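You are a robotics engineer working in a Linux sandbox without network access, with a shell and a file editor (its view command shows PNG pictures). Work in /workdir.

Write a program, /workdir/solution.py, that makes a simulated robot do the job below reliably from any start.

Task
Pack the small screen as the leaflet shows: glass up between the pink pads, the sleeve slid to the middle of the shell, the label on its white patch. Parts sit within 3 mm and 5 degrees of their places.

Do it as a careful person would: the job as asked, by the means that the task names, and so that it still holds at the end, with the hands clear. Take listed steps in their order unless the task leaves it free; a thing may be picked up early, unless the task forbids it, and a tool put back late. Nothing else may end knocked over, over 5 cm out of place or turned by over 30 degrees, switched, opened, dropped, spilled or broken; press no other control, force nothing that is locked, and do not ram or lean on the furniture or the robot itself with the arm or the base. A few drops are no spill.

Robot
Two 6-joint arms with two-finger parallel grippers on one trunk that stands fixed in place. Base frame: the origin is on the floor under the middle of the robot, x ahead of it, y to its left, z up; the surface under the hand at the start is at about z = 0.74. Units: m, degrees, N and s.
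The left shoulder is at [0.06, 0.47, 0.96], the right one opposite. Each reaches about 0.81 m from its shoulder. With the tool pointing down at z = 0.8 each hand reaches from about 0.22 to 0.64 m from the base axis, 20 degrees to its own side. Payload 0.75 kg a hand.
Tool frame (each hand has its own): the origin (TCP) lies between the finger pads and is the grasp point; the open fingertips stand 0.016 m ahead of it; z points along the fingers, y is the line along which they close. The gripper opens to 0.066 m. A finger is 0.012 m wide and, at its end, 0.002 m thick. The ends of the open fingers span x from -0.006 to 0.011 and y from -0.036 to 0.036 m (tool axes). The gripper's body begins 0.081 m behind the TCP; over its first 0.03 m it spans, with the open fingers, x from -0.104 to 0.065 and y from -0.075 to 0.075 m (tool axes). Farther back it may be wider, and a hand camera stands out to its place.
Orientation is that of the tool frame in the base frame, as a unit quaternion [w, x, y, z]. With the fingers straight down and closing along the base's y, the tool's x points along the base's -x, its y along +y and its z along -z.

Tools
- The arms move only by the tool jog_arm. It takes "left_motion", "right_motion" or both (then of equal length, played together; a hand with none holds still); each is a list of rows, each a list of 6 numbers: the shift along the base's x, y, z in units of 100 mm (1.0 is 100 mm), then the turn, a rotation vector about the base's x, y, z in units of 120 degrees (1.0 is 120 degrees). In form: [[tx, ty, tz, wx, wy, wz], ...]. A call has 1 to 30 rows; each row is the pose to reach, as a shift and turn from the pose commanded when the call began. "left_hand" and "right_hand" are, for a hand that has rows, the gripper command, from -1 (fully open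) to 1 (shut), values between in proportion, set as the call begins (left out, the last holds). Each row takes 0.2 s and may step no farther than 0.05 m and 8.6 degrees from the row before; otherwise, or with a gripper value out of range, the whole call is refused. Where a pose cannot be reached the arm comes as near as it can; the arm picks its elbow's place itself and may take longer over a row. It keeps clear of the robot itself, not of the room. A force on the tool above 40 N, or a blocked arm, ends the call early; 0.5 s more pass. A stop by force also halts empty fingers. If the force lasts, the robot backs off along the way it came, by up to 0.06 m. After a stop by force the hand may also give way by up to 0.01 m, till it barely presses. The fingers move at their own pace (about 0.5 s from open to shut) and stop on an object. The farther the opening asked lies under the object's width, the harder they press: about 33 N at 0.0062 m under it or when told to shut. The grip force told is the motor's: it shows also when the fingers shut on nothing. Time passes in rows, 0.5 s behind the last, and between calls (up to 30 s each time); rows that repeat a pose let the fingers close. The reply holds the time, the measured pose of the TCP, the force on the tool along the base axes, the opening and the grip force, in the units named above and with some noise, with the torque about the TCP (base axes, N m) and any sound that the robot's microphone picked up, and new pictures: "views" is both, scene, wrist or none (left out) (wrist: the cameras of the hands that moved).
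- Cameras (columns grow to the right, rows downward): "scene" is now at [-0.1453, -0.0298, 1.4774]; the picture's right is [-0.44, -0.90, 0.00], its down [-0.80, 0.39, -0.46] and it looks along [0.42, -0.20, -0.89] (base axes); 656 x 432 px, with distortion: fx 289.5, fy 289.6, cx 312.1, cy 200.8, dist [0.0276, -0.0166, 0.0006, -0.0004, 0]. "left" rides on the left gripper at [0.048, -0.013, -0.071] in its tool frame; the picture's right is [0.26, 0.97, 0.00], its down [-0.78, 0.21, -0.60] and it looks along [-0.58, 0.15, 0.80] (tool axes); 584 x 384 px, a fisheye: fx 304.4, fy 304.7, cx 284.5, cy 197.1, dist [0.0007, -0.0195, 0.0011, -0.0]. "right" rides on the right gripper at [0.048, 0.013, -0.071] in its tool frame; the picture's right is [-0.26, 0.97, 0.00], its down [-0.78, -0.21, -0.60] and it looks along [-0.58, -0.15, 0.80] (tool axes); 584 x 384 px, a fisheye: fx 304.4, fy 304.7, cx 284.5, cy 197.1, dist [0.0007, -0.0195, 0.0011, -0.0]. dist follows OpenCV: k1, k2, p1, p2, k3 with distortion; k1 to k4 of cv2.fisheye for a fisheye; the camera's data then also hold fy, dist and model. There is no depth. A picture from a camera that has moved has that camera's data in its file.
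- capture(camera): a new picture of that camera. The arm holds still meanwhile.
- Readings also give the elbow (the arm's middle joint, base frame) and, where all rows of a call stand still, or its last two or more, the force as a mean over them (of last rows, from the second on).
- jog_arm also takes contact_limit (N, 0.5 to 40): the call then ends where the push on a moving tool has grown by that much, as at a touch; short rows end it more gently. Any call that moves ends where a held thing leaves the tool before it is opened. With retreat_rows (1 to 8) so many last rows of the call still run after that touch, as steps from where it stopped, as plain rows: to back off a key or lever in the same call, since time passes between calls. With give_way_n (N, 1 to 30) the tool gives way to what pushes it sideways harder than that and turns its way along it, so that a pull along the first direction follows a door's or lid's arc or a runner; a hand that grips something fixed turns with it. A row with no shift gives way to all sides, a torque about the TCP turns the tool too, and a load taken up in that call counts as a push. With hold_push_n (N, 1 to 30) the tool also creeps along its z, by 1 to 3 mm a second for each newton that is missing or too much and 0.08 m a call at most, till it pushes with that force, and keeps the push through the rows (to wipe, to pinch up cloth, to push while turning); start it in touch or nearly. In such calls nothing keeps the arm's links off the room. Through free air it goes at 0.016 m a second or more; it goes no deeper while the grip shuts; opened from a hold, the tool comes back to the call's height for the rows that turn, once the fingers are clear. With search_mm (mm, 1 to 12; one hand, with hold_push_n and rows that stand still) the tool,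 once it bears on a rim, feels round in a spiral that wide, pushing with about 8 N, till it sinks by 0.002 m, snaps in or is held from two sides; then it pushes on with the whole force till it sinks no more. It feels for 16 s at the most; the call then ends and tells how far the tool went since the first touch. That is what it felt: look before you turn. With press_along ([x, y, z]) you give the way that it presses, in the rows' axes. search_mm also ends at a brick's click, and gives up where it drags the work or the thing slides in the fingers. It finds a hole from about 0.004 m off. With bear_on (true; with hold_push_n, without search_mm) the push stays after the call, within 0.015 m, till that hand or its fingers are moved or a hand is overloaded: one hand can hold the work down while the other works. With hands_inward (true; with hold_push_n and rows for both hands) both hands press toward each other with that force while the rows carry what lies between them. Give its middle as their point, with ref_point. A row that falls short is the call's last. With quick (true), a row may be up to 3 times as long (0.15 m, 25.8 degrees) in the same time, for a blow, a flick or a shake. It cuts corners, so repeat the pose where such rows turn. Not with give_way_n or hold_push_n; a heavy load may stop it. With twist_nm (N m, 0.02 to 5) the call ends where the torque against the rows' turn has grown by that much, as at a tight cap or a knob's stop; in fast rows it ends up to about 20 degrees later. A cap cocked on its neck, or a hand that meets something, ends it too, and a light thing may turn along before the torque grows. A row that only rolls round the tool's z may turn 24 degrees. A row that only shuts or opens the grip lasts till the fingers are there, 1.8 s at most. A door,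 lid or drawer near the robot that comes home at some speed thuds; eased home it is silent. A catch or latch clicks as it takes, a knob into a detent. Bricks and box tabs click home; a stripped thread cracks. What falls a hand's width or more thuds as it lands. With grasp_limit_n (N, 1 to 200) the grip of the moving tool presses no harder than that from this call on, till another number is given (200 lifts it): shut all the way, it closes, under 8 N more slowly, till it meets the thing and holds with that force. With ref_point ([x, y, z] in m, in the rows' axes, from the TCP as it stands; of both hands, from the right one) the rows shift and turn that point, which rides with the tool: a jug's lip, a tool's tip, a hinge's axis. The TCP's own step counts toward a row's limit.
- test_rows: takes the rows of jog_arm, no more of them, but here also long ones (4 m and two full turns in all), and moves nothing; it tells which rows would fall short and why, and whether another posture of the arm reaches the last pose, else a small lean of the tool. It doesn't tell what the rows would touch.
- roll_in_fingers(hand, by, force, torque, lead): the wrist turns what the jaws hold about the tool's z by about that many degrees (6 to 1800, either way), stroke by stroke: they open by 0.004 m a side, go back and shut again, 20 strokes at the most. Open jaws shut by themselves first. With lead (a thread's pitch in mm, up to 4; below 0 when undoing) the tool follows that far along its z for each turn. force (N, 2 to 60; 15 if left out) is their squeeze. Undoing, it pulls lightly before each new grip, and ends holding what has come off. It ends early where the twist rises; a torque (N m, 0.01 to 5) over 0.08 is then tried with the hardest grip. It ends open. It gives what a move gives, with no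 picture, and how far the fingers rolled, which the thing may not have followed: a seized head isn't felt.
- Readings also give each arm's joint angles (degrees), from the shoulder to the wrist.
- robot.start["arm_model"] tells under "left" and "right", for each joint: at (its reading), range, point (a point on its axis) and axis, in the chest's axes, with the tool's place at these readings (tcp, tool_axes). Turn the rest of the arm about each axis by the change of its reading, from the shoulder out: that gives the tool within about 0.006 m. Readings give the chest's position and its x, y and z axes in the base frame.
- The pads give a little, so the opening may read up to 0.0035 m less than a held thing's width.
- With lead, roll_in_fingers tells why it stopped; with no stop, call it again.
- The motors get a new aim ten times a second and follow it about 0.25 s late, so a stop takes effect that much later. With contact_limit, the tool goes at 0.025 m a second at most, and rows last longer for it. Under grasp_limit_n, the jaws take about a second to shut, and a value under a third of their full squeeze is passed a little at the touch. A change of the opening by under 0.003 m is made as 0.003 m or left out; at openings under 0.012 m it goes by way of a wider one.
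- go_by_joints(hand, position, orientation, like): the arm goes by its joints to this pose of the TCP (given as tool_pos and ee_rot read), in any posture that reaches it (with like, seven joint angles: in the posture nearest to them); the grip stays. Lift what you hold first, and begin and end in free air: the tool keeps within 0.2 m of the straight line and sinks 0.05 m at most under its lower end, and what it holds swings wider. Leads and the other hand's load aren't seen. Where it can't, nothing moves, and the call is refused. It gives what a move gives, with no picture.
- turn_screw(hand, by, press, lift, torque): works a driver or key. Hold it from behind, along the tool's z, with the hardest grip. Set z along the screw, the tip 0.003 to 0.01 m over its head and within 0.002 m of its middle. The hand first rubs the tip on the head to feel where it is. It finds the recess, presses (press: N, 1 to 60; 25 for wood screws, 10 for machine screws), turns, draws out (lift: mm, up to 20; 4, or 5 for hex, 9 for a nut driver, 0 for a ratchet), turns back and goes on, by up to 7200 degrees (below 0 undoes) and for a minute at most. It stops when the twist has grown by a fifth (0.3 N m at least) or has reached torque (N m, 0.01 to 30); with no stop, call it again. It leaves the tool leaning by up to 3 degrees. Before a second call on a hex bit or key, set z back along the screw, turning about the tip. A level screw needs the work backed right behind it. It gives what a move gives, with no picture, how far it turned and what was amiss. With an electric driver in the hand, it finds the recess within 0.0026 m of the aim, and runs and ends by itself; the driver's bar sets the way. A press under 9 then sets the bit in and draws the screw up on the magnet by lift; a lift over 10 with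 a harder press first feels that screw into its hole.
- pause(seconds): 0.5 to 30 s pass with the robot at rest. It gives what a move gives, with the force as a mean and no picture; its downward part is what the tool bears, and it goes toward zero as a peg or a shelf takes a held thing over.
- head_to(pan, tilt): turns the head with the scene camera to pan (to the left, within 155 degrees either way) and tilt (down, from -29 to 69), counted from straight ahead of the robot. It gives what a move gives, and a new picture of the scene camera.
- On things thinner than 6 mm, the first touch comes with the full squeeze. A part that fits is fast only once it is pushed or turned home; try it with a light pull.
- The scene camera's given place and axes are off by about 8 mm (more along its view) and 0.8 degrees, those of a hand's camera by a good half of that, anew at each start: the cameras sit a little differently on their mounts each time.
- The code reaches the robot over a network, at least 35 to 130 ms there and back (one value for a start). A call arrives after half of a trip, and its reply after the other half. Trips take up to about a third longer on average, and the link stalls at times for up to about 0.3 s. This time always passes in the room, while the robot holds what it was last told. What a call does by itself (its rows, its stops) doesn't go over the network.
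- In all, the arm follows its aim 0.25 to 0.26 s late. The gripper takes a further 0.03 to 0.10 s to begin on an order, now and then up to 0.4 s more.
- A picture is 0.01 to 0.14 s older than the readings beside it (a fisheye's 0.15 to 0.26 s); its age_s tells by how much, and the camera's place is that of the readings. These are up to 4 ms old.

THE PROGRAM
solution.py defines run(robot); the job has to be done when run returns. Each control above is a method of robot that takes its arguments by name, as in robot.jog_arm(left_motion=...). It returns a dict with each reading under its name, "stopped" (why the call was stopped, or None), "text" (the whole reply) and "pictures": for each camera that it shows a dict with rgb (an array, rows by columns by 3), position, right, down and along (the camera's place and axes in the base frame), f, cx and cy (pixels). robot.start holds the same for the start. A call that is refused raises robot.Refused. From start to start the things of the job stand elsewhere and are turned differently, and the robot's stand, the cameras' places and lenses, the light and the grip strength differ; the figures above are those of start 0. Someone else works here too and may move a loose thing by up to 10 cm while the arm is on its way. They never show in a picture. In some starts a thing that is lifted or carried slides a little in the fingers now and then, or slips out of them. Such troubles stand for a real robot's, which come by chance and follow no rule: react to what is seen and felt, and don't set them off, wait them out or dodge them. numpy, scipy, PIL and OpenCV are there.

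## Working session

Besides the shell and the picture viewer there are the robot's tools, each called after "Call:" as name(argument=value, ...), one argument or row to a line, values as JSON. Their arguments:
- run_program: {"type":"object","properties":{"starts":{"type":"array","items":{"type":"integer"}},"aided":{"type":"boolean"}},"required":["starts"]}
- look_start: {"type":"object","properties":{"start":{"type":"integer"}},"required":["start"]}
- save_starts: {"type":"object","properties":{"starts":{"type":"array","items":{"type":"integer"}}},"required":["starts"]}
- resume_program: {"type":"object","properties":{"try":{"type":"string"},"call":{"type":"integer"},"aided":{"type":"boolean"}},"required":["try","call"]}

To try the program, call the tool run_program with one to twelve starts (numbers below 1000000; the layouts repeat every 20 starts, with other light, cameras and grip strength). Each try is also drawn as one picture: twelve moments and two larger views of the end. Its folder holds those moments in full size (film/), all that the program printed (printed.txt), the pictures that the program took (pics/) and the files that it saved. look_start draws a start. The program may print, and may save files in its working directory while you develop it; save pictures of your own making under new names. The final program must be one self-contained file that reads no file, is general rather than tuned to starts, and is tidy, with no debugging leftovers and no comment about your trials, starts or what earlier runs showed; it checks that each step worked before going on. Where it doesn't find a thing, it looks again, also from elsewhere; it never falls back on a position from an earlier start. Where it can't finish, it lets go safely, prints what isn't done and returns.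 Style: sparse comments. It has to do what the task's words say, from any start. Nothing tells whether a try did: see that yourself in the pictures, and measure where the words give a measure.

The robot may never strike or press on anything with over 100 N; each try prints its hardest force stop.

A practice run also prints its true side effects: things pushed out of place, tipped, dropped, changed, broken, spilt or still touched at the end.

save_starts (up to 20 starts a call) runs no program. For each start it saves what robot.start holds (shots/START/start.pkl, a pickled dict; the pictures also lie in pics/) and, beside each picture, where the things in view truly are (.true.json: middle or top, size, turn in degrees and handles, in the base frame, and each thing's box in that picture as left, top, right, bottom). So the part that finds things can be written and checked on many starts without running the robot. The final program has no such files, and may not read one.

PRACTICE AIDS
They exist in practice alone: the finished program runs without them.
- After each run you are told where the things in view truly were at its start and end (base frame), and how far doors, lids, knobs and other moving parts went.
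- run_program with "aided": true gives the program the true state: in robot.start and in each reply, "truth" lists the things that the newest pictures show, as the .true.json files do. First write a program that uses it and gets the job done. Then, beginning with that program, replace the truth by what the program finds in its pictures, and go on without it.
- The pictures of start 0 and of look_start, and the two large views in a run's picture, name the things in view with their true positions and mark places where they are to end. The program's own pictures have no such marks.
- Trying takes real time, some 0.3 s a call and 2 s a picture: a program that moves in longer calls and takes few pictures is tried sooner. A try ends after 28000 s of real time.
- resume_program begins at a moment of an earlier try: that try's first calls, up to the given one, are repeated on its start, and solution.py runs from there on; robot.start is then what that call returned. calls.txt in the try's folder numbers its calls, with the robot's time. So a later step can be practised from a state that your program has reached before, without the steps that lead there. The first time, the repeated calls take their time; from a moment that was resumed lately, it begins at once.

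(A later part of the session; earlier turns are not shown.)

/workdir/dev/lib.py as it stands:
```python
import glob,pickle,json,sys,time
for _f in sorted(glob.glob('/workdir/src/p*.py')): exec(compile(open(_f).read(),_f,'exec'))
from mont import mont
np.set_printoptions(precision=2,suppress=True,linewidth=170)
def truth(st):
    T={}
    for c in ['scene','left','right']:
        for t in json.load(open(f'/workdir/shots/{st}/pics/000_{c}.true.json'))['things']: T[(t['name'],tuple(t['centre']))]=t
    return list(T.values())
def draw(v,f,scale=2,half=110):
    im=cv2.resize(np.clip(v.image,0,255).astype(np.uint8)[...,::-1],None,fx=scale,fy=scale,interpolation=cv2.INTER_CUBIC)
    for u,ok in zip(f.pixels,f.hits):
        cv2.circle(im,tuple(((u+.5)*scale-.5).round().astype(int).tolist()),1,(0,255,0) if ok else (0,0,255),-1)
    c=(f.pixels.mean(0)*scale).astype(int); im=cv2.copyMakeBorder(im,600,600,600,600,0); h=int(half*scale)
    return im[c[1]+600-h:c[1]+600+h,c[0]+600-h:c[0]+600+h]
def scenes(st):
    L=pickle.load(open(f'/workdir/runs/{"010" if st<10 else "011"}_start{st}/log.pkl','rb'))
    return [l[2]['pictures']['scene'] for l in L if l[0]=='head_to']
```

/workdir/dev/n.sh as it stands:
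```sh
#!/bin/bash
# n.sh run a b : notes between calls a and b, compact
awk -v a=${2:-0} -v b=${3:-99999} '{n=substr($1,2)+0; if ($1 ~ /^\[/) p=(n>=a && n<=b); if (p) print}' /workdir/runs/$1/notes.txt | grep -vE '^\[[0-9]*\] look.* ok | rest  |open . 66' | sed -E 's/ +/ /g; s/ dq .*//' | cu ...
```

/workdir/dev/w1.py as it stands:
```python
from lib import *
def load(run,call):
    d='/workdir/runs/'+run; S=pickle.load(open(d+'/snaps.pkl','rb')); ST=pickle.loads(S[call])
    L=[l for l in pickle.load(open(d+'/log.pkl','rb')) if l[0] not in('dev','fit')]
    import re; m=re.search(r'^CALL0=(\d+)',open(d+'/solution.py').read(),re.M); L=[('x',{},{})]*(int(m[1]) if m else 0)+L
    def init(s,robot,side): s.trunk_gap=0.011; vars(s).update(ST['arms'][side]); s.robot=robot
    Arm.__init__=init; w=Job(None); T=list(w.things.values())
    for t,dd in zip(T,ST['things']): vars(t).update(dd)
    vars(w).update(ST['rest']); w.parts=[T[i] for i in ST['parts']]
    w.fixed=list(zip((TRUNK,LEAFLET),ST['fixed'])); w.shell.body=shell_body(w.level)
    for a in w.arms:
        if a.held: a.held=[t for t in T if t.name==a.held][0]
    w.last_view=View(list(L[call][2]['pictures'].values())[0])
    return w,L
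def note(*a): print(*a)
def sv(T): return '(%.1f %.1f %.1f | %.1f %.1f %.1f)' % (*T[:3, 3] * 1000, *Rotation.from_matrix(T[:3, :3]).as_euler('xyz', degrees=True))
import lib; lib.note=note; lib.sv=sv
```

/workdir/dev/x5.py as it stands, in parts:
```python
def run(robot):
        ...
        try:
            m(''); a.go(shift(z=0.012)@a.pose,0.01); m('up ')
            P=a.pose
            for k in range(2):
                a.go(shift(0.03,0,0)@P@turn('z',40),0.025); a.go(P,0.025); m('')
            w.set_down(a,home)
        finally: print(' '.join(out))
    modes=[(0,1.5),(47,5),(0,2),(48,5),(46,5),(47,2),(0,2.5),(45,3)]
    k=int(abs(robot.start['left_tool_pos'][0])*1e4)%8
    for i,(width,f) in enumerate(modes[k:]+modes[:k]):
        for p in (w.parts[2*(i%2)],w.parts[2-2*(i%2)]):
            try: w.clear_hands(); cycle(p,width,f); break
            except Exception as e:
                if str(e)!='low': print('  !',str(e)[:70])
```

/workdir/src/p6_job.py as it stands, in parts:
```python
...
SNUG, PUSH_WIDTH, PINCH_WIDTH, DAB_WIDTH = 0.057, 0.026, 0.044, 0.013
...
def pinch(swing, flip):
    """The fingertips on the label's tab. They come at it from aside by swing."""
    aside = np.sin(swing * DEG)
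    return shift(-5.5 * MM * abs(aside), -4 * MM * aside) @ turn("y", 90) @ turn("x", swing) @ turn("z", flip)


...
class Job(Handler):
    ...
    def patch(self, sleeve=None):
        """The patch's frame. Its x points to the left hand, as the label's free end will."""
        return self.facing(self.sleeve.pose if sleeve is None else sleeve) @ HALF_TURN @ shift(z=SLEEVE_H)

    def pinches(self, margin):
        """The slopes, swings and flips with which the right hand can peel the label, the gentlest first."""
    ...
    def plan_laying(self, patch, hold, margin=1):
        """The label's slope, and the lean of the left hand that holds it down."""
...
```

```bash
cd /workdir/dev; ./n.sh 073_start79 490 512 | cut -c1-120; python - <<'EOF'
import pickle
for r in ('79','62'): print(sorted(pickle.load(open('/workdir/runs/073_start%s/snaps.pkl'%r,'rb')))[-(36 if r=='79' else 4):])
EOF
cat > q7.py <<'EOF'
from w1 import *
w,L=load('073_start79',712); arm=w.right; arm.width=PINCH_WIDTH
print(sv(w.sleeve.pose),sv(w.block.pose),arm.trunk_gap,w.left.trunk_gap,w.caution)
for m in (3,0):
    P=w.pinches(m); print(m,len(P),sorted({p[1:] for p in P}))
    print([(h,w.plan_laying(w.patch(),pinch(*h),m)) for h in sorted({p[1:] for p in P})])
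w,L=load('073_start62',468) if 0 else (None,None)
L=[l for l in pickle.load(open('../runs/073_start62/log.pkl','rb')) if l[0] not in('dev','fit')]
for n in (470,480,488,494,503,504,505,506,507,508): print(n,L[n][0],L[n][2].get('left_joint angles'),L[n][2].get('left_tool_pos'))
EOF
python q7.py; grep -h "press " ../runs/073*/notes.txt ../runs/068*/notes.txt | cut -c1-110
```

```text
[490] l sleeve q 0.99 n 93 d 243 chi 1.1 inn (-0.3 -0.6 0.8 | 0.4 0.7 0.3) (265.5 -143.0 740.0 | 0.0 -0.0 -87.9)
[490] l shell q 0.91 n 91 d 221 chi 0.4 inn (-0.0 -0.1 0.4 | -0.4 0.1 -0.0) (260.4 -28.9 740.0 | -0.0 -0.0 -88.1)
[490] line (-114.2 -1.0 0.0 | -0.0 0.0 -0.2) 9.400719470431245 1.1831032154227212
[490] offset (-114.2 -1.0 0.0 | -0.0 0.0 -0.2)
[490] lane (-114.2 -1.0 0.0 | -0.0 0.0 -0.2) (34.0 -0.0 19.2 | 180.0 -30.0 180.0) (-62.4 0.0 4.9 | 180.0 20.0 180.0)
[496] r sleeve q 0.86 n 170 d 178 chi 1.2 inn (1.0 -0.0 -0.3 | 0.6 -0.3 -0.1) (265.6 -142.9 740.0 | 0.0 -0.0 -87.9)
[497] open r 26.0 -> 25.6 f 0.1 moved [0.34 0.44 0.13]
[498] settle r 0 off (-0.5 0.1 -0.7 | 0.1 -0.0 0.2)
[501] sink r 3 off -0.8 moved (-5.5 -2.8 3.4 | 0.8 -0.9 -0.2)
[502] press (-6.9 -4.1 1.4 | 1.9 -1.9 0.0) [-1.0, -1.0, 1.9]
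[506] l shell q 0.68 n 82 d 189 chi 3.2 inn (-0.7 -0.5 0.1 | 0.4 -0.6 -0.3) (260.6 -28.7 740.0 | 0.0 -0.0 -88.2)
[507] open l 26.0 -> 25.8 f 0.0 moved [ 0.73 -0.12 0.05]
[508] settle l 0 off (0.9 0.1 -0.5 | 0.0 0.1 -0.1)
[511] sink l 3 off -0.9 moved (1.3 -0.3 3.9 | 0.0 -0.1 -0.0)
[511] lane (-114.2 -1.0 0.0 | -0.0 -0.0 -0.3)
[512] push 100 (-100.4 0.6 0.5 | -0.1 0.0 -0.2) holder (0.0 -0.0 0.0 | -0.0 0.0 -0.0) [-1.1, 2.6, 0.4] [-1.3, -0.5, 1.4]
[656, 660, 672, 684, 697, 700, 706, 711, 718, 723, 730, 735, 742, 747, 754, 759, 766, 771, 778, 783, 790, 795, 802, 807, 814, 819, 826, 831, 839, 844, 851, 856, 863, 868, 875, 880]
[440, 455, 460, 464]
[302] press (-0.6 -0.1 -1.3 | 1.0 -0.6 0.3) [-0.8, -1.0, 8.8]
[306] press (0.3 0.7 -0.9 | 0.5 0.1 0.6) [-0.3, -1.2, 6.7]
[352] press (-0.7 1.6 0.6 | 0.1 0.7 0.1) [-3.0, 3.4, 3.8]
[312] press (0.6 1.4 -0.6 | 0.8 0.2 0.3) [-2.9, -2.2, 6.3]
[287] press (0.4 0.7 -0.7 | 0.5 0.0 0.2) [-1.3, -1.5, 6.3]
[347] press (-0.1 0.2 -0.9 | 0.3 -0.0 0.5) [-0.2, 0.2, 4.5]
[278] press (-0.2 0.3 -0.7 | 0.5 -0.0 0.4) [-0.7, -0.8, 4.7]
[499] press (1.4 -0.5 -0.3 | -0.0 1.0 0.3) [-0.5, 2.0, 2.6]
[502] press (-6.9 -4.1 1.4 | 1.9 -1.9 0.0) [-1.0, -1.0, 1.9]
[668] press (-0.4 -0.1 0.4 | 0.0 1.2 0.1) [-1.3, 1.4, 3.9]
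[322] press (0.9 1.4 -0.5 | 0.9 -0.5 1.0) [-2.6, -2.9, 6.6]Traceback (most recent call last):
  File "/workdir/dev/q7.py", line 2, in <module>
    w,L=load('073_start79',712); arm=w.right; arm.width=PINCH_WIDTH
        ~~~~^^^^^^^^^^^^^^^^^^^
  File "/workdir/dev/w1.py", line 3, in load
    d='/workdir/runs/'+run; S=pickle.load(open(d+'/snaps.pkl','rb')); ST=pickle.loads(S[call])
                                                                                      ~^^^^^^
KeyError: 712
```

```bash
cd /workdir; wc -l src/*; cat final.sh; cat build.sh
```

```text
  198 src/p1_geometry.py
  292 src/p2_vision.py
  234 src/p3_arm.py
  362 src/p4_world.py
  136 src/p5_task.py
  692 src/p6_job.py
 1914 total
#!/bin/bash
cd /workdir; cat src/p*.py | grep -v '^ *note(\|#dev$' > solution.py; python -m py_compile solution.py && wc -l solution.py
python -m pyflakes solution.py 2>/dev/null; awk 'length>120{print FILENAME": "FNR": "length}' solution.py | tr '\n' ' '
#!/bin/bash
# build.sh [extra dev files...]
cd /workdir; cat src/p*.py "$@" > solution.py; python -m py_compile solution.py && wc -l solution.py
```

```bash
cd /workdir; cat src/p6_job.py
```

```text
# ---------------------------------------------------------------- the job

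POCKET_HALF, DIP = 49.8 * MM, 5
LANE = SHELL_HALF + SLEEVE_HALF + 0.012
SNUG, PUSH_WIDTH, PINCH_WIDTH, DAB_WIDTH = 0.057, 0.026, 0.044, 0.013
LEANS = ((20, 0), (20, 180), (30, 180), (10, 0), (30, 0), (10, 180), (0, 0), (40, 0), (40, 180))
TAB, PEELED = shift(-38 * MM, 0, BLOCK_H + 0.6 * MM), shift(0.025, 0, 0.05)
# Pressing the label down so many mm from the patch's middle draws its free end back a little.
CLAMP_AT, DRAWN_BACK = 15, 4.8 * MM
BESIDE = ((0, 0.065), (0, -0.065), (0.12, 0), (0.06, 0.08), (0.06, -0.08), (0.12, -0.04), (-0.04, -0.065))
RIM = ([np.linspace((x, -20, 14), (x, 20, 14), 12) * MM for x in (-51, 51)]
       + [np.linspace((20 * end, y, 14), (48 * end, y, 14), 12) * MM for end in (-1, 1) for y in (-26.2, 26.2)])


def leaning_back(behind, height, lean, flip):
    """The fingertips so many mm behind a thing's middle, the hand leaning away from it."""
    return side_grasp(-behind, height, -lean, 180) if flip else side_grasp(behind, height, lean)


def pinch(swing, flip):
    """The fingertips on the label's tab. They come at it from aside by swing."""
    aside = np.sin(swing * DEG)
    return shift(-5.5 * MM * abs(aside), -4 * MM * aside) @ turn("y", 90) @ turn("x", swing) @ turn("z", flip)


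def scoop(slope, bend, width=PINCH_WIDTH, below=0.0):
    """The open fingers at the block, the lower one under the end of the tab, which is bent up so many degrees."""
    depth = min(13 * MM, (PINCH_WIDTH * np.cos(slope * DEG) - 2.5 * MM) / np.sin(slope * DEG))
    end = TAB @ shift(2 * MM) @ turn("y", bend) @ shift(-16 * MM)
    return end @ turn("y", slope - bend) @ shift(depth, 0, width / 2 - below)


def laying(slope, rise):
    """The label's pinched end over the patch, when the free end is in place and the label rises from there."""
    chord = LABEL_FREE * (1 - ((slope - rise) * DEG) ** 2 / 8)
    return shift(LABEL_HALF + DRAWN_BACK) @ turn("y", rise) @ shift(-chord) @ turn("y", slope - rise)


def steep(slope):
    """A rise at which the label's free end touches without sticking."""
    return slope / 3 + 17


def dab(along, lean, flip):
    """The fingertips' lower corners on the patch, so many mm toward the label's free end."""
    return HALF_TURN @ leaning_back(along - 5 * (lean > 0), 0, lean, flip)


class Job(Handler):
    def __init__(self, robot):
        super().__init__(robot)
        self.rest, self.block, first, second, screen, self.shell, self.sleeve, self.label = self.things.values()
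        self.parts, self.level, self.caution = [first, screen, second], FLOOR, 0
        self.spot = self.lettering = self.bed = None

    def get_ready(self):
        for arm in self.arms:
            self.calibrate(arm)
        self.survey(self.rest, self.block, *self.parts, self.shell, self.sleeve)
        for arm in self.arms:
            self.find(self.shell, arm)
        for thing in (self.sleeve, self.block, self.rest):
            self.find(thing)
        first, _, second = self.parts
        if first.pose is not None and second.pose is not None and first.pose[1, 3] > second.pose[1, 3]:
            first.name, second.name = second.name, first.name
            self.parts.reverse()

    # ------------------------------------------------------------ where to work

    def is_free(self, T, half, *but, side=0.04):
        """Whether a strip of table is free; unless told, it is as wide as the open fingers."""
        points = carry(T, np.mgrid[-half:half:9j, -side:side:5j, 0.003:0.003:1j].reshape(3, -1).T)
        return points[:, 0].min() > TABLE_AREA[0] and all(body.distance(there, points).min() > 0.012
                                                          for body, there in self.scenery(*but))

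    @staticmethod
    def facing(T, way=(0.3, -1, 0)):
        """The pose, or its half turn, that points that way: from the left arm toward the right, unless told."""
        return T if T[:3, 0] @ way > 0 else T @ HALF_TURN

    def bearing(self, x, y):
        return np.arctan2(y - self.left.base[1, 3], x - self.left.base[0, 3]) / DEG

    def spots(self, near_x, near_y):
        """Places on the table about in line with the left arm, those near a point first."""
        spots = itertools.product(np.arange(0.24, 0.47, 0.02), np.arange(-0.27, 0.16, 0.02), range(-30, 41, 10))
        spots = sorted(spots, key=lambda s: np.hypot(s[0] - near_x, s[1] - near_y) + 0.004 * abs(s[2]))
        return [flat(x, y, self.bearing(x, y) + swing) for x, y, swing in spots]

    def can_load_at(self, spot, lean):
        return (abs(yaw_of(spot) - self.bearing(*spot[:2, 3])) < 25
                and self.suits(self.left, spot @ side_grasp(3, FLOOR + 2 * MM, lean), OPEN, (self.shell,), 5))

    def can_finish_at(self, spot, pinches, margin=5, side=1):
        """Whether the sleeve can be slid on and labelled, from the shell's right (side 1) or left (side -1)."""
        pusher, lane = (self.left, spot @ shift(LANE)) if side > 0 else (self.right, spot @ HALF_TURN @ shift(LANE))
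        return (self.is_free(lane, SHELL_HALF, self.shell, self.sleeve) and self.plan_slide(lane, pusher, LANE, margin)
                and self.plan_move(self.sleeve, lane, (self.shell,), margin=margin - 2)
                and any(self.peelings(self.patch(lane), pinches, margin)))

    def draw_out(self, thing, top):
        """If a thing lies too near the trunk for any grip, the fingertips on its top slide it outward."""
        x, y = thing.pose[:2, 3]
        grasps = itertools.product(self.arms, side_grasps(thing))
        if x > 0.26 or any(self.can_grip(arm, thing, grasp, OPEN, 1) for arm, grasp in grasps):
            return
        ways = [shift(to - x, aside) for aside in (0, -0.04, 0.04, -0.08, 0.08, -0.12, 0.12) for to in (0.295, 0.275)]
        ways = [way for way in ways if self.is_free(way @ flat(x, y, yaw_of(thing.pose)), SHELL_HALF, thing, side=0.03)]
        for way, arm, lean in itertools.product(ways, self.by_distance(thing.pose), LEANS):
            touch = flat(x, y, 180) @ leaning_back(8, top, *lean)
            if all(self.suits(arm, T @ touch, PUSH_WIDTH, (thing,), 1) for T in (shift(-0.008), way)):
                note('drag', arm.side, lean, sv(way), sv(thing.pose))
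                self.park(self.other(arm))
                self.travel(arm, shift(z=0.05) @ touch)
                self.confirm(arm, thing)
                arm.open_to(PUSH_WIDTH)
                self.poise(arm, touch, 3, 8 * MM)
                arm.press(touch[2, 3], 3 * MM)
                arm.trace([shift(*share * way[:2, 3], -4 * MM) @ touch for share in np.linspace(0, 1, 20)])
                note('dragged', sv(arm.pose), arm.reply[arm.side + '_ft_force'])
                arm.go(shift(z=0.03) @ arm.pose, 0.008)
                arm.open_to(OPEN)
                self.put(thing, way @ thing.pose, thing.spread(20, 10))
                self.find(thing)
                return

    def bring_shell(self, suitable):
        """Leaves the shell where it is or moves it to the handiest suitable spot. Tells whether there is one."""
        shell, here = self.shell, self.facing(self.shell.pose)
        if self.is_free(here, SHELL_HALF + 0.01, shell) and suitable(here):
            self.spot = here
            return True
        for spot in self.spots(0.28, 0.01):
            if self.is_free(spot, SHELL_HALF + 0.01, shell) and suitable(spot) and self.plan_move(shell, spot):
                self.spot = spot
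                self.move(shell, spot)
                return True
        return False

    def arrange_for_loading(self):
        """The shell has to be in line with the left arm, at best where the rest of the job can be done, too."""
        if self.spot is not None and is_near(self.spot, self.facing(self.shell.pose), 0.012, 6):
            return
        self.draw_out(self.shell, self.level)
        pinches = self.pinches(4)
        for finish, lean in itertools.product((True, False), (DIP, DIP + 10, DIP + 20)):
            if self.bring_shell(lambda T: self.can_load_at(T, lean) and (not finish or self.can_finish_at(T, pinches))):
                return
        raise Trouble("there is no room to load the shell")

    def arrange_for_finishing(self):
        """Tells on which side of the shell the sleeve is to lie."""
        self.draw_out(self.shell, self.level)
        self.draw_out(self.sleeve, SLEEVE_H)
        pinches = self.pinches(3) or self.pinches(0)
        for side in (1, -1):
            if self.can_finish_at(self.facing(self.shell.pose), pinches, 2 + self.caution, side):
                return side
        for margin, side in itertools.product((5, 2), (1, -1)):
            if self.bring_shell(lambda T: self.can_finish_at(T, pinches, margin + self.caution, side)):
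                return side
        self.caution = 0
        raise Trouble("there is no room to slide the sleeve and label it")

    # ------------------------------------------------------------ pads and screen

    def cover(self, arm, part):
        """How much of the pocket has the part's colour in a hand's last picture."""
        self.aim(self.last_view, arm, self.shell, part)
        inside = np.mgrid[-44:45:4, -20:21:4, 4:5].reshape(3, -1).T * MM + [0, 0, self.level]
        colour = "pink" if part.kind is PAD else "dark"
        return self.last_view.share(colour, carry(self.expect(arm, self.shell)[0], inside))[0]

    def is_seated(self, arm, part):
        """Whether the pocket shows the part's colour, and the whole rim lies bare around it."""
        shell, unseen = self.shell, list(RIM)
        for height, swing in ((0.05, 0), (0.07, 60), (0.07, -60), (0.1, 0)):
            if not self.view_from(arm, shell.pose[:3, 3], height, yaw_of(arm.pose @ DOWN) + swing, shell):
                continue
            cover, T = self.cover(arm, part), self.expect(arm, shell)[0]
            rims = [self.last_view.share("grey", carry(T, strip)) for strip in unseen]
            note('seat', part.name, 'share %.2f' % cover, ' '.join('%.2f/%d' % r for r in rims))
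            if cover < 0.5 or any(count > 5 and bare < 0.3 for bare, count in rims):
                return False
            unseen = [strip for strip, (bare, count) in zip(unseen, rims) if count <= 5 or bare < 0.75]
            if not unseen:
                return True
        return False

    def dipped(self, arm):
        """The pocket's frame, tilted to bring down the end that is nearer to an arm."""
        return self.facing(self.shell.pose, (self.shell.pose - arm.base)[:3, 3]) @ shift(z=self.level) @ turn("y", -DIP)

    def insert(self, arm, part, there):
        """The end that leads on the shoulder's arc goes in first and draws the shell into line."""
        shell, outward = self.shell, self.dipped(arm)[:3, 0]
        facing = inv(shell.pose) @ self.facing(shell.pose, outward)
        end = inv(there) @ self.facing(there, outward) @ shift(-49 * MM)

        def over(height, inside):
            low_end = shell.pose @ facing @ shift(inside - POCKET_HALF, 0, SHELL_H + height)
            return low_end @ turn("y", -DIP) @ inv(end) @ inv(arm.grip)

        beside = [over(height, 0) @ shift(y=0.032 * np.sign(arm.mount[1, 3])) for height in (0.01, 0.025, 0.045, 0.065)]
        self.travel(arm, next((T for T in beside if self.room(arm, T, bodies=[]) > 9 * MM), beside[-1]), 0.025)
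        self.confirm(arm, shell, part)
        if arm.pose[2, 3] > over(0.018, 0)[2, 3]:
            arm.go(over(0.018, 0), 0.008)
        arm.go(over(0.007, 0), 0.008)
        for attempt in range(3):
            self.refine(arm, shell)
            point = (arm.grip @ end)[:3, 3]
            way = arm.levers(point)[:, 1]
            gate = shift(*way * 2 * MM / way[2]) @ over(0, 1.8 * MM)
            if attempt == 0:
                arm.go(gate, 0.005)
            note('gate', sv(inv(shell.pose @ facing) @ arm.pose @ arm.grip @ end))
            arm.settle(gate, (0.8, 0.25, 1) if attempt else (2, 1, 1.5), point, np.c_[shell.pose[:3, :2], unit(way)])
        note('gate', sv(inv(shell.pose @ facing) @ arm.pose @ arm.grip @ end))
        arm.sink_to(TABLE_Z + self.level + max(MM, arm.pose[2, 3] - carry(arm.pose, point)[2] - 0.5 * MM))
        note('down', sv(inv(shell.pose @ facing) @ arm.pose @ arm.grip))
        self.loosen(shell, 3)
        shell.look = "loaded"
        self.release(arm, 0.06)
        arm.open_to(OPEN)

    def put_aside(self, part, landmark, opening):
        """Lays a part that is hard to get at on the bare table. The hand leans less than it, to clear the table."""
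        roll = np.arcsin(part.pose[2, 1]) / DEG
        low_edge = shift(y=-np.sign(roll) * GRIPS[part.kind].width / 2)
        spots = [T for T in self.spots(*part.pose[:2, 3]) if self.is_free(T, 0.05, part)]
        spots.sort(key=lambda T: not (self.can_load_at(T, 0) or self.can_load_at(T, 20)))
        spots = [T @ half @ shift(z=4 * MM) for T in spots[:100] for half in (np.eye(4), HALF_TURN)]
        for grasp, less, arm in itertools.product(side_grasps(part, (3, 20, -14, 35, -35)),
                                                  (0.5, 0.6, 0.7, 0.8, 0.35, 0), self.arms):
            askew = low_edge @ turn("x", -less * roll) @ inv(low_edge) @ grasp
            if self.can_grip(arm, part, shift(z=MM) @ askew, opening, 1):
                spot = next((T for T in spots if self.suits(arm, T @ grasp, OPEN, (part,), 1)), None)
                if spot is not None:
                    note('aside', arm.side, less, sv(grasp), sv(inv(self.shell.pose) @ part.pose), landmark.name)
                    self.clasp(arm, part, askew, landmark, opening)
                    arm.held, arm.grip, part.home = part, inv(grasp), spot
                    arm.go(shift(z=0.02) @ arm.pose, 0.008)
                    self.loosen(self.shell, 3)
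                    self.travel(arm, spot @ grasp, 0.025)
                    self.release(arm, OPEN)
                    return True
        return False

    def fell_into_place(self, part):
        """Sees what has become of a part that was lost near the shell. One that is perched on the rim is put aside."""
        shell, self.shell.look = self.shell, "loaded"
        self.loosen(shell, 3)
        self.put(part, part.pose, part.spread(20, 10))
        seen = self.view_from(self.left, part.pose[:3, 3], 0.11, 0, part)
        self.find(shell, self.left)
        if self.is_seated(self.left, part):
            return True
        beside = seen and (np.abs(inv(shell.pose) @ part.pose)[:2, 3] > (8 * MM, 5 * MM)).any()
        if self.cover(self.left, part) > 0.8 and not beside:
            # In the pocket its edges cannot be told from the walls', so the hand goes by the shell.
            self.put(part, shell.pose @ shift(z=self.level + 3.5 * MM), part.spread(20, 10))
            self.put_aside(part, shell, OPEN)
        return False

    def fetch(self, part):
        """Takes up a part, after putting it aside or the shell away if it lies badly."""
        for _ in range(3):
            self.find(part)
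< truncated lines 273-412 >
... < 0 else self.right
            way = -np.sign(offset) * self.facing(self.sleeve.pose)[:3, 0]
            lane = self.facing(self.sleeve.pose, way)
            plan = self.plan_slide(lane, pusher, abs(offset)) or self.plan_slide(lane, pusher, abs(offset), -3)
            if abs(offset) < (limit if plan else 2.7) * MM:
                return
            if plan is None:
                self.caution += 2
                raise Trouble("the hands have no room to slide the sleeve")
            last, lead = pusher, (lead + MM) * (pusher is last)
            self.push_home(pusher, way, *plan, lead)
            if not self.gauge()[1]:
                break
        raise Trouble("the sleeve is not at the shell's middle")

    # ------------------------------------------------------------ label

    def patch(self, sleeve=None):
        """The patch's frame. Its x points to the left hand, as the label's free end will."""
        return self.facing(self.sleeve.pose if sleeve is None else sleeve) @ HALF_TURN @ shift(z=SLEEVE_H)

    def pinches(self, margin):
        """The slopes, swings and flips with which the right hand can peel the label, the gentlest first."""
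        arm, block, others = self.right, self.block.pose, self.scenery(self.block, self.shell, self.sleeve)

        def works(slope, swing, flip):
            hold, under = pinch(swing, flip), block @ scoop(slope, 0, below=4 * MM)
            stages = [(under @ hold, PINCH_WIDTH), (under @ hold @ shift(z=-0.04), PINCH_WIDTH)]
            stages += [(block @ TAB @ T @ turn("y", slope) @ hold, DAB_WIDTH) for T in (np.eye(4), PEELED)]
            return all(arm.ease(T) > margin and self.room(arm, T, width, bodies=others) > margin * MM
                       and arm.keeps_posture(T, stages[0][0]) for T, width in stages)

        ways = itertools.product(range(30, 76, 5), (0, 20, -20, 35, -35, 50, -50), (90, -90))
        return sorted((way for way in ways if works(*way)), key=lambda way: abs(way[0] - 37) + 0.5 * abs(way[1]))

    def peelings(self, patch, pinches, margin):
        """Those of the pinches with which the label can also be laid."""
        can_lay = functools.lru_cache(None)(lambda *hold: self.plan_laying(patch, pinch(*hold), margin))
        return (way for way in pinches if can_lay(*way[1:]))

    def plan_laying(self, patch, hold, margin=1):
        """The label's slope, and the lean of the left hand that holds it down."""
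        but, pack = (self.shell, self.sleeve, self.label), [(SLEEVE, patch @ shift(z=-SLEEVE_H - 2 * MM))]
        for slope in range(40, 66, 5):
            touch, laid = (patch @ laying(slope, rise) @ hold for rise in (slope, steep(slope)))
            poses, beside = (touch, laid, shift(*-0.03 * patch[:3, 0]) @ laid), [(hand_body(13), laid)]
            if (self.room(self.right, laid, DAB_WIDTH, but, pack) > 0
                    and all(self.suits(self.right, T, DAB_WIDTH, but, margin) for T in poses)):
                for lean in itertools.product((35, 30, 40, 25, 20), (0, 180)):
                    T = patch @ dab(CLAMP_AT, *lean)
                    if (self.suits(self.left, T, DAB_WIDTH, but, margin)
                            and self.room(self.left, T, DAB_WIDTH, bodies=beside) > (margin - 6) * MM / 2):
                        return slope, lean
        return None

    def peel(self):
        """The tab would jam on a steep closing finger, so the lower finger first lifts it."""
        arm, block = self.right, self.block
        self.find(block, arm)
        arm.open_to(PINCH_WIDTH)
        ways = (way for margin in (3, 0) for way in self.peelings(self.patch(), self.pinches(margin), margin))
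        for slope, *way in ways:
            hold = pinch(*way)
            under, on_tab = scoop(slope, 0, below=4 * MM) @ hold, turn("y", slope) @ hold
            if self.route(arm, block.pose @ under @ shift(z=-0.04)):
                break
        else:
            raise Trouble("the label is out of reach")
        note('pinch', slope, way)
        self.travel(arm, block.pose @ under @ shift(z=-0.04))
        for back in (0.015, 0):
            self.confirm(arm, block)
            arm.go(block.pose @ under @ shift(z=-back), 0.006)
        arm.settle(block.pose @ under, (1.2, 1.2, 1.2), angles=(2, 2, 2))
        arm.picture()  #dev
        arm.trace([block.pose @ scoop(slope, bend) @ hold for bend in np.linspace(-5, slope - 30, 7)])
        for width, goal in ((0.028, scoop(slope, slope - 30, 0.028) @ hold), (0.014, TAB @ on_tab)):
            arm.open_to(width)
            arm.go(block.pose @ goal, 0.004)
        arm.settle(block.pose @ goal, (1.2, 1.2, 1.2), angles=(2, 2, 2))
        arm.picture()  #dev
        arm.open_to(0, 20)
        arm.held, arm.grip = self.label, inv(hold)
        arm.go(block.pose @ TAB @ PEELED @ on_tab, 0.004)
        arm.picture()  #dev

    def see_label(self, slope):
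        """Shows the label to the left camera, against the table, and measures how it stands in the fingers."""
        left, right, patch = self.left, self.right, self.patch()
        for (rise, distance), (x, y) in itertools.product(((0.012, 0.06), (0.035, 0.06), (0.035, 0.085)), BESIDE):
            there = patch @ shift(x, y, rise) @ laying(slope, slope)
            showing = there @ inv(right.grip)
            bodies = self.scenery() + [(hand_body(0), showing), (LABEL, there)]
            T = self.viewpoint(left, carry(there, [LABEL_FREE / 2, 0, 0]), distance, yaw_of(patch) + 180, bodies)
            if T is None or right.ease(showing) < 0 or self.room(right, showing, bodies=self.scenery()) < 5 * MM:
                continue
            self.park(left)
            self.travel(right, showing, 0.025)
            self.travel(left, T)
            self.look(left)
            view = self.last_view
            self.aim(view, left, self.label)
            guess = slide_search(view, LABEL, inv(view.pose) @ right.pose @ right.grip, 8 * MM, 6)
            for loose in (1, 10):
                fit = Fit(view, LABEL, guess, spread_of(4, 4, 0.05 * loose, 0.3 * loose, 5), (9, 7, 5, 3, 2, 2))
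                note('label q %.2f n %d' % (fit.quality, fit.count), sv(inv(right.grip) @ inv(right.pose) @ view.pose @ fit.T))
                if fit.good:
                    right.grip = inv(right.pose) @ view.pose @ fit.T
                    self.lettering = view.flatten(fit.T, (6, 35), (-12, 12))
                    return True
        return False

    def tab_shows(self):
        self.find(self.block, self.right)
        tab = np.mgrid[-12:-2:6j, -10:10:9j, 0:0:1j].reshape(3, -1).T * MM
        return self.last_view.share("bright", carry(self.expect(self.right, self.block)[0] @ TAB, tab))[0] > 0.4

    def laying_plan(self):
        plan = self.plan_laying(self.patch(), inv(self.right.grip), -2)
        if plan is None:
            raise Trouble("the label cannot be brought to its patch")
        return plan

    def sight(self, arm):
        """The patch in a hand's frame, from the hand's last picture alone."""
        self.aim(self.last_view, arm, self.sleeve)
        guess = self.expect(arm, self.sleeve)[0]
        fit = Fit(self.last_view, self.sleeve.body, guess, spread_of(2, 2, 2, 0.3, 0.5))
        note('sight', arm.side, 'q %.2f n %d' % (fit.quality, fit.count), sv(inv(guess) @ fit.T))
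        return inv(arm.pose) @ self.patch(arm.pose @ arm.camera @ (fit.T if fit.quality > 0.8 else guess))

    def read_label(self, arm, guess):
        """The label's pose in a hand's frame, by its lettering in the last picture and in the guess's plane."""
        if self.lettering is None:
            return None
        tries = [guess @ shift(0.02) @ turn("z", yaw) for yaw in range(-12, 13)]
        scores = np.array([cv2.matchTemplate(self.last_view.flatten(inv(arm.camera) @ T, (-24, 25), (-22, 22)),
                                             self.lettering, cv2.TM_CCOEFF_NORMED) for T in tries])
        best, x, y = np.unravel_index(scores.argmax(), scores.shape)
        note('read %.2f' % scores.max(), sv(inv(guess) @ tries[best] @ shift((x / 2 - 30) * MM, (y / 2 - 10) * MM)))
        return tries[best] @ shift((x / 2 - 30) * MM, (y / 2 - 10) * MM) if scores.max() > 0.55 else None

    def bring_label(self):
        """Peels the label and measures it over its patch."""
        left, right, sleeve = self.left, self.right, self.sleeve
        self.find(sleeve, left)
        if not right.held:
            self.peel()
        slope, lean = self.laying_plan()
        note('lay', slope, lean)

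        def over(patch, height):
            return shift(z=height * MM) @ patch @ laying(slope, slope) @ inv(right.grip)

        self.park(left)
        self.travel(right, over(self.patch(), 14), 0.025)
        self.look(right)
        if not self.see_label(slope) and self.tab_shows():
            right.held = None
            raise Trouble("the label is still on its block")
        self.park(left)
        self.travel(right, over(self.patch(), 10), 0.025)
        self.travel(left, shift(z=0.045) @ self.patch() @ dab(40, *lean))
        # The right camera sees the label edge on and the left one face on, each together with the patch.
        self.look(right)
        from_right = self.sight(right)
        self.confirm(left, sleeve)
        across = self.sight(left) @ inv(from_right)
        seen = self.read_label(left, across @ right.grip)
        if seen is None:
            raise Trouble("the label does not show over its patch")
        right.grip, self.bed = inv(across) @ seen, right.pose @ from_right

    def lay_label(self):
        """The right hand sets the free end down steeply, where it still slides; the left one holds it down."""
        left, right, (slope, lean) = self.left, self.right, self.laying_plan()
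        goal, clamp = self.bed @ laying(slope, steep(slope)) @ inv(right.grip), self.patch() @ dab(CLAMP_AT, *lean)
        left.open_to(DAB_WIDTH)
        if right.held:
            right.go(shift(z=0.001) @ goal, 0.005)
        self.poise(left, clamp, 1, 8 * MM)
        if right.held:
            right.read(left.reply)
            right.settle(goal, (0.7, 0.7, 1.5), carry(right.grip, [0.02, 0, 0]), self.bed[:3, :3], (1, 1, 1))
            note('poised', sv(inv(self.bed @ laying(slope, steep(slope))) @ right.pose @ right.grip))
            left.press(clamp[2, 3], 4 * MM)
            note('dab', (inv(self.patch()) @ (left.pose - clamp))[:3, 3] * 1000, left.reply['left_ft_force'])
            right.read(left.reply)
            note('tacked', sv(inv(self.bed @ laying(slope, steep(slope))) @ right.pose @ right.grip))
            right.open_to(DAB_WIDTH)
            right.held = None
        left.press(clamp[2, 3], 3 * MM)
        note('dab', (inv(self.patch()) @ (left.pose - clamp))[:3, 3] * 1000, left.reply['left_ft_force'])
        right.go(shift(*carry(self.bed, [-0.035, 0, 0.008]) - self.bed[:3, 3]) @ right.pose, 0.003)
        left.go(shift(z=0.045) @ self.patch() @ dab(40, *lean), 0.01)
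        left.open_to(OPEN)
        self.loosen(self.sleeve, 3)
        self.confirm(left, self.sleeve)
        if not self.label_shows(left, 8 * MM, 10):
            raise Trouble("the label has not stayed on its patch")

    def smooth(self):
        """Presses the label on, from its free end to its tab."""
        self.find(self.sleeve, self.left)
        stations, both = (21, 11, 1, -10, -21), (self.shell, self.sleeve)
        for arm, lean in itertools.product(self.arms, ((0, 0), (0, 180), *LEANS)):
            if all(self.suits(arm, self.patch() @ dab(x, *lean), DAB_WIDTH, both, 1) for x in stations):
                break
        else:
            raise Trouble("no hand can press the label on")
        self.park(self.other(arm))
        self.hover(arm, self.sleeve, self.patch()[:3, 0], shift(z=SLEEVE_H) @ dab(stations[0], *lean), DAB_WIDTH)
        for along in stations:
            goal = self.patch() @ dab(along, *lean)
            self.poise(arm, goal, 3, 8 * MM)
            arm.press(goal[2, 3], 3 * MM)
            note('smooth', (inv(self.patch()) @ (arm.pose - goal))[:3, 3] * 1000, arm.reply[arm.side + '_ft_force'])
            arm.go(shift(z=0.006) @ arm.pose, 0.008)
        self.loosen(self.sleeve, 3)

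    def label_shows(self, arm, distance, angle):
        """Whether the last picture shows the label so near to its place."""
        patch, middle = self.sight(arm), shift(LABEL_FREE - LABEL_HALF)
        seen = self.read_label(arm, patch @ inv(middle))
        if seen is not None: print('label', sv(inv(patch) @ seen @ middle))  #dev
        return seen is not None and is_near(patch, seen @ middle, distance, angle)

    def inspect(self):
        for arm, yaw in ((self.left, 180), (self.right, 0)):
            if (self.view_from(arm, self.patch()[:3, 3], 0.04, yaw_of(self.patch()) + yaw, self.sleeve)
                    and self.label_shows(arm, 3 * MM, 5)):
                return
        raise Trouble("the label does not lie on the middle of its patch")

    # ------------------------------------------------------------ from beginning to end

    def attempt(self, step, tries):
        """Does a step, and begins it anew when it goes wrong."""
        for tries_left in reversed(range(tries)):
            try:
                self.clear_hands()
                return step()
            except Exception as trouble:
                note('TROUBLE', trouble); isinstance(trouble, Trouble) or note(traceback.format_exc())
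                if not tries_left:
                    raise
                print(f"Trying again, since {trouble}.")

    def withdraw(self):
        """Lets go of everything and takes the hands out of the way."""
        with contextlib.suppress(Trouble, self.robot.Refused):
            self.clear_hands()
        for arm in self.arms:
            with contextlib.suppress(Trouble, self.robot.Refused):
                arm.open_to(OPEN)
                arm.held = None
                arm.go(shift(z=0.02) @ arm.pose, 0.008)
                self.park(arm)


def run(robot):
    job = Job(robot)
    steps = {"finding the things": job.get_ready,
             "laying the first pad in": lambda: job.load(job.parts[0]),
             "laying the screen in": lambda: job.load(job.parts[1]),
             "laying the second pad in": lambda: job.load(job.parts[2]),
             "sliding the sleeve on": job.slide,
             "bringing the label to its patch": job.bring_label,
             "laying the label down": job.lay_label,
             "pressing the label on": job.smooth,
             "checking the sleeve": lambda: job.slide((2.2, 2.2, 2.5)),
             "checking the label": job.inspect}
    for name, step in list(steps.items()):
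        try:
            job.attempt(step, 3 if step in (job.lay_label, job.inspect) else 15)
        except Exception as trouble:
            note(traceback.format_exc())
            print(f"Stopped: {trouble}. Not done: {', '.join(steps)}.")
            break
        del steps[name]
    job.withdraw()
```

```bash
cd /workdir; sed -n 268,416p src/p6_job.py
```

```text
    def fetch(self, part):
        """Takes up a part, after putting it aside or the shell away if it lies badly."""
        for _ in range(3):
            self.find(part)
            self.draw_out(part, part.pose[2, 3] - TABLE_Z + 3 * MM)
            plans = (self.plan_move(part, self.dipped(arm), (self.shell,), [arm]) for arm in self.arms)
            plan = next(filter(None, plans), None)
            if (plan is None or tilt_of(part.pose) > 4) and self.put_aside(part, part, SNUG):
                self.put(part, part.pose, part.spread(20, 10))
            elif plan is None:
                self.spot = None
                self.arrange_for_loading()
            else:
                arm, grasp, there = plan
                note("plan", arm.side, sv(grasp), sv(inv(self.shell.pose) @ part.pose))
                self.take(arm, part, grasp)
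                return arm, there
        raise Trouble(f"no hand can bring the {part.name} to the shell")

    def load(self, part):
        """Lays a pad or the screen into the shell."""
        near = part.pose is not None and norm((part.pose - self.shell.pose)[:2, 3]) < 0.12
        if not (near and self.fell_into_place(part)):
            if not near:
                self.find(self.shell, self.left if self.spot is not None else None)
                self.arrange_for_loading()
            arm, there = self.fetch(part)
            self.insert(arm, part, there)
            if not self.is_seated(arm, part):
                raise Trouble(f"the {part.name} does not lie in the shell")
        self.level += SCREEN_H if part.kind is SCREEN else PAD_H
        part.pose, self.shell.body = None, shell_body(self.level)

    # ------------------------------------------------------------ sleeve

    def plan_slide(self, lane, pusher, distance, margin=0):
        """How one hand holds the sleeve down while the other pushes the shell along the lane's x into it."""
        holder, both = self.other(pusher), (self.shell, self.sleeve)
        holds = [HALF_TURN @ leaning_back(34, SLEEVE_H, *lean) for lean in LEANS]
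        holds = [hold for hold in holds if self.suits(holder, lane @ hold, PUSH_WIDTH, both, margin)]
        for push in (leaning_back(SHELL_HALF / MM + 7.6 - lean / 10, 3.5 * MM, lean, flip) for lean, flip in LEANS):
            if all(self.suits(pusher, lane @ shift(-d) @ push, PUSH_WIDTH, both, margin) for d in (0, distance + 0.01)):
                for hold in holds:
                    if self.room(pusher, lane @ push, PUSH_WIDTH, bodies=[(hand_body(26), lane @ hold)]) > 2 * MM:
                        return hold, push
        return None

    def hover(self, arm, thing, way, pose, width=PUSH_WIDTH):
        """Measures a thing that points a given way from above a pose on it; then the fingers close in."""
        arm.open_to(OPEN)
        self.travel(arm, shift(z=0.05) @ self.facing(thing.pose, way) @ pose)
        self.confirm(arm, thing)
        arm.open_to(width)
        return self.facing(thing.pose, way) @ pose

    def push_home(self, pusher, way, hold, push, lead):
        shell, sleeve, holder = self.shell, self.sleeve, self.other(pusher)
        note('lane', sv(inv(self.facing(sleeve.pose, way)) @ self.facing(shell.pose, way)), sv(hold), sv(push))
        self.park(pusher)
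        goal = self.hover(holder, sleeve, way, hold)
        self.poise(holder, goal, 3, 8 * MM)
        holder.press(goal[2, 3], 3 * MM)
        note('press', sv(inv(goal) @ holder.pose), holder.reply[holder.side + '_ft_force'])
        self.loosen(sleeve, 1.5)
        T, entered = self.overlap()
        if entered:
            start = self.hover(pusher, sleeve, way, shift(-abs(T[0, 3]) - 0.006) @ push)
        else:
            start = self.hover(pusher, shell, way, shift(-0.006) @ push)
        self.descend(pusher, start, 1.5)
        holder.read(pusher.reply)
        lane, held_at = self.facing(sleeve.pose, way), holder.pose
        note('lane', sv(inv(lane) @ self.facing(shell.pose, way)))

        def home():
            holder.read(pusher.reply)
            return lane @ shift((holder.pose - held_at)[:3, 3] @ lane[:3, 0])

        def to_go():
            return -(inv(home()) @ pusher.pose @ inv(push))[0, 3]

        for d in (100, 85, 65, 45, 25, 12, 5):
            if to_go() > (d + 3) * MM:
                pusher.go(home() @ shift(-d * MM) @ push, 0.004)
                note('push', d, sv(inv(lane) @ pusher.pose @ inv(push)), 'holder', sv(inv(lane) @ home()), pusher.reply[pusher.side + '_ft_force'], pusher.reply[holder.side + '_ft_force'])
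        # Near the end, the pushing hand's own camera tells how far its fingers are from the sleeve.
        sleeve.pose = home() @ inv(lane) @ sleeve.pose
        shell.pose = home() @ shift(-min(to_go(), abs(T[0, 3])), 0, 0.6 * MM)
        self.loosen(sleeve, 2)
        self.look(pusher, sleeve)
        lane, held_at = self.facing(sleeve.pose, way) @ shift(lead), holder.pose
        for _ in range(12):
            if to_go() > 0.5 * MM:
                pusher.shove(lane[:3, 0] * min(0.8 * to_go(), 3 * MM))
                note('shove', sv(inv(lane) @ pusher.pose @ inv(push)), 'holder', sv(inv(lane) @ home()))
        self.put(shell, self.facing(sleeve.pose) @ shift(z=0.6 * MM), shell.spread(2, 2))
        pusher.go(shift(*-0.012 * lane[:3, 0]) @ shift(z=0.002) @ pusher.pose, 0.005)
        self.loosen(sleeve, 2)
        for arm in (pusher, holder):
            arm.go(shift(z=0.03) @ arm.pose, 0.008)
            arm.open_to(OPEN)

    def overlap(self):
        """The shell's pose in the sleeve's frame, and whether it has entered."""
        lane = self.facing(self.sleeve.pose)
        T = inv(lane) @ self.facing(self.shell.pose, lane[:3, 0])
        return T, abs(T[0, 3]) < SHELL_HALF + SLEEVE_HALF - 3 * MM and abs(T[1, 3]) < 5 * MM

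    def gauge(self):
        """Measures sleeve and shell anew."""
        shell, sleeve, (before, entered) = self.shell, self.sleeve, self.overlap()
        self.find(sleeve)
        if not entered:
            self.find(shell, self.left)
            return self.overlap()
        self.put(shell, self.facing(sleeve.pose) @ shift(before[0, 3], 0, 0.6 * MM), spread_of(4, 1, 0.5, 0.1, 1))
        for yaw, arm in itertools.product((0, 60, -60), (self.right, self.left)):
            if self.view_from(arm, sleeve.pose[:3, 3], 0.09, yaw, sleeve, shell):
                return self.overlap()
        raise Trouble("the shell does not show in the sleeve")

    def line_up(self, side):
        """Sets the sleeve down with its mouth before the shell's end."""
        lead = 0
        for attempt in range(4):
            T = self.overlap()[0]
            gap, aside = carry(inv(T), [-side * SLEEVE_HALF, 0, 0])[:2] * (side, 1) - (SHELL_HALF, 0)
            note('line', sv(T), gap * 1000, aside * 1000)
            if abs(aside) < 1.8 * MM and abs(yaw_of(T)) < 3 and 0 < gap < 0.02:
                return
            lead -= np.clip(0.7 * aside, -2 * MM, 2 * MM) * (attempt > 0)
            self.move(self.sleeve, self.facing(self.shell.pose) @ shift(side * LANE, lead))
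            self.find(self.shell, self.left)
        raise Trouble("the sleeve does not come into line")

    def slide(self, limits=(1.5, 1.5, 2, 2.4)):
        """Pushes the shell into the sleeve until both ends stand out alike."""
        if not self.gauge()[1]:
            self.line_up(self.arrange_for_finishing())
        last, lead = None, 0
        for limit in limits:
            offset = self.overlap()[0][0, 3]
            note('offset', sv(self.overlap()[0]))
            pusher = self.left if offset < 0 else self.right
            way = -np.sign(offset) * self.facing(self.sleeve.pose)[:3, 0]
            lane = self.facing(self.sleeve.pose, way)
            plan = self.plan_slide(lane, pusher, abs(offset)) or self.plan_slide(lane, pusher, abs(offset), -3)
            if abs(offset) < (limit if plan else 2.7) * MM:
```

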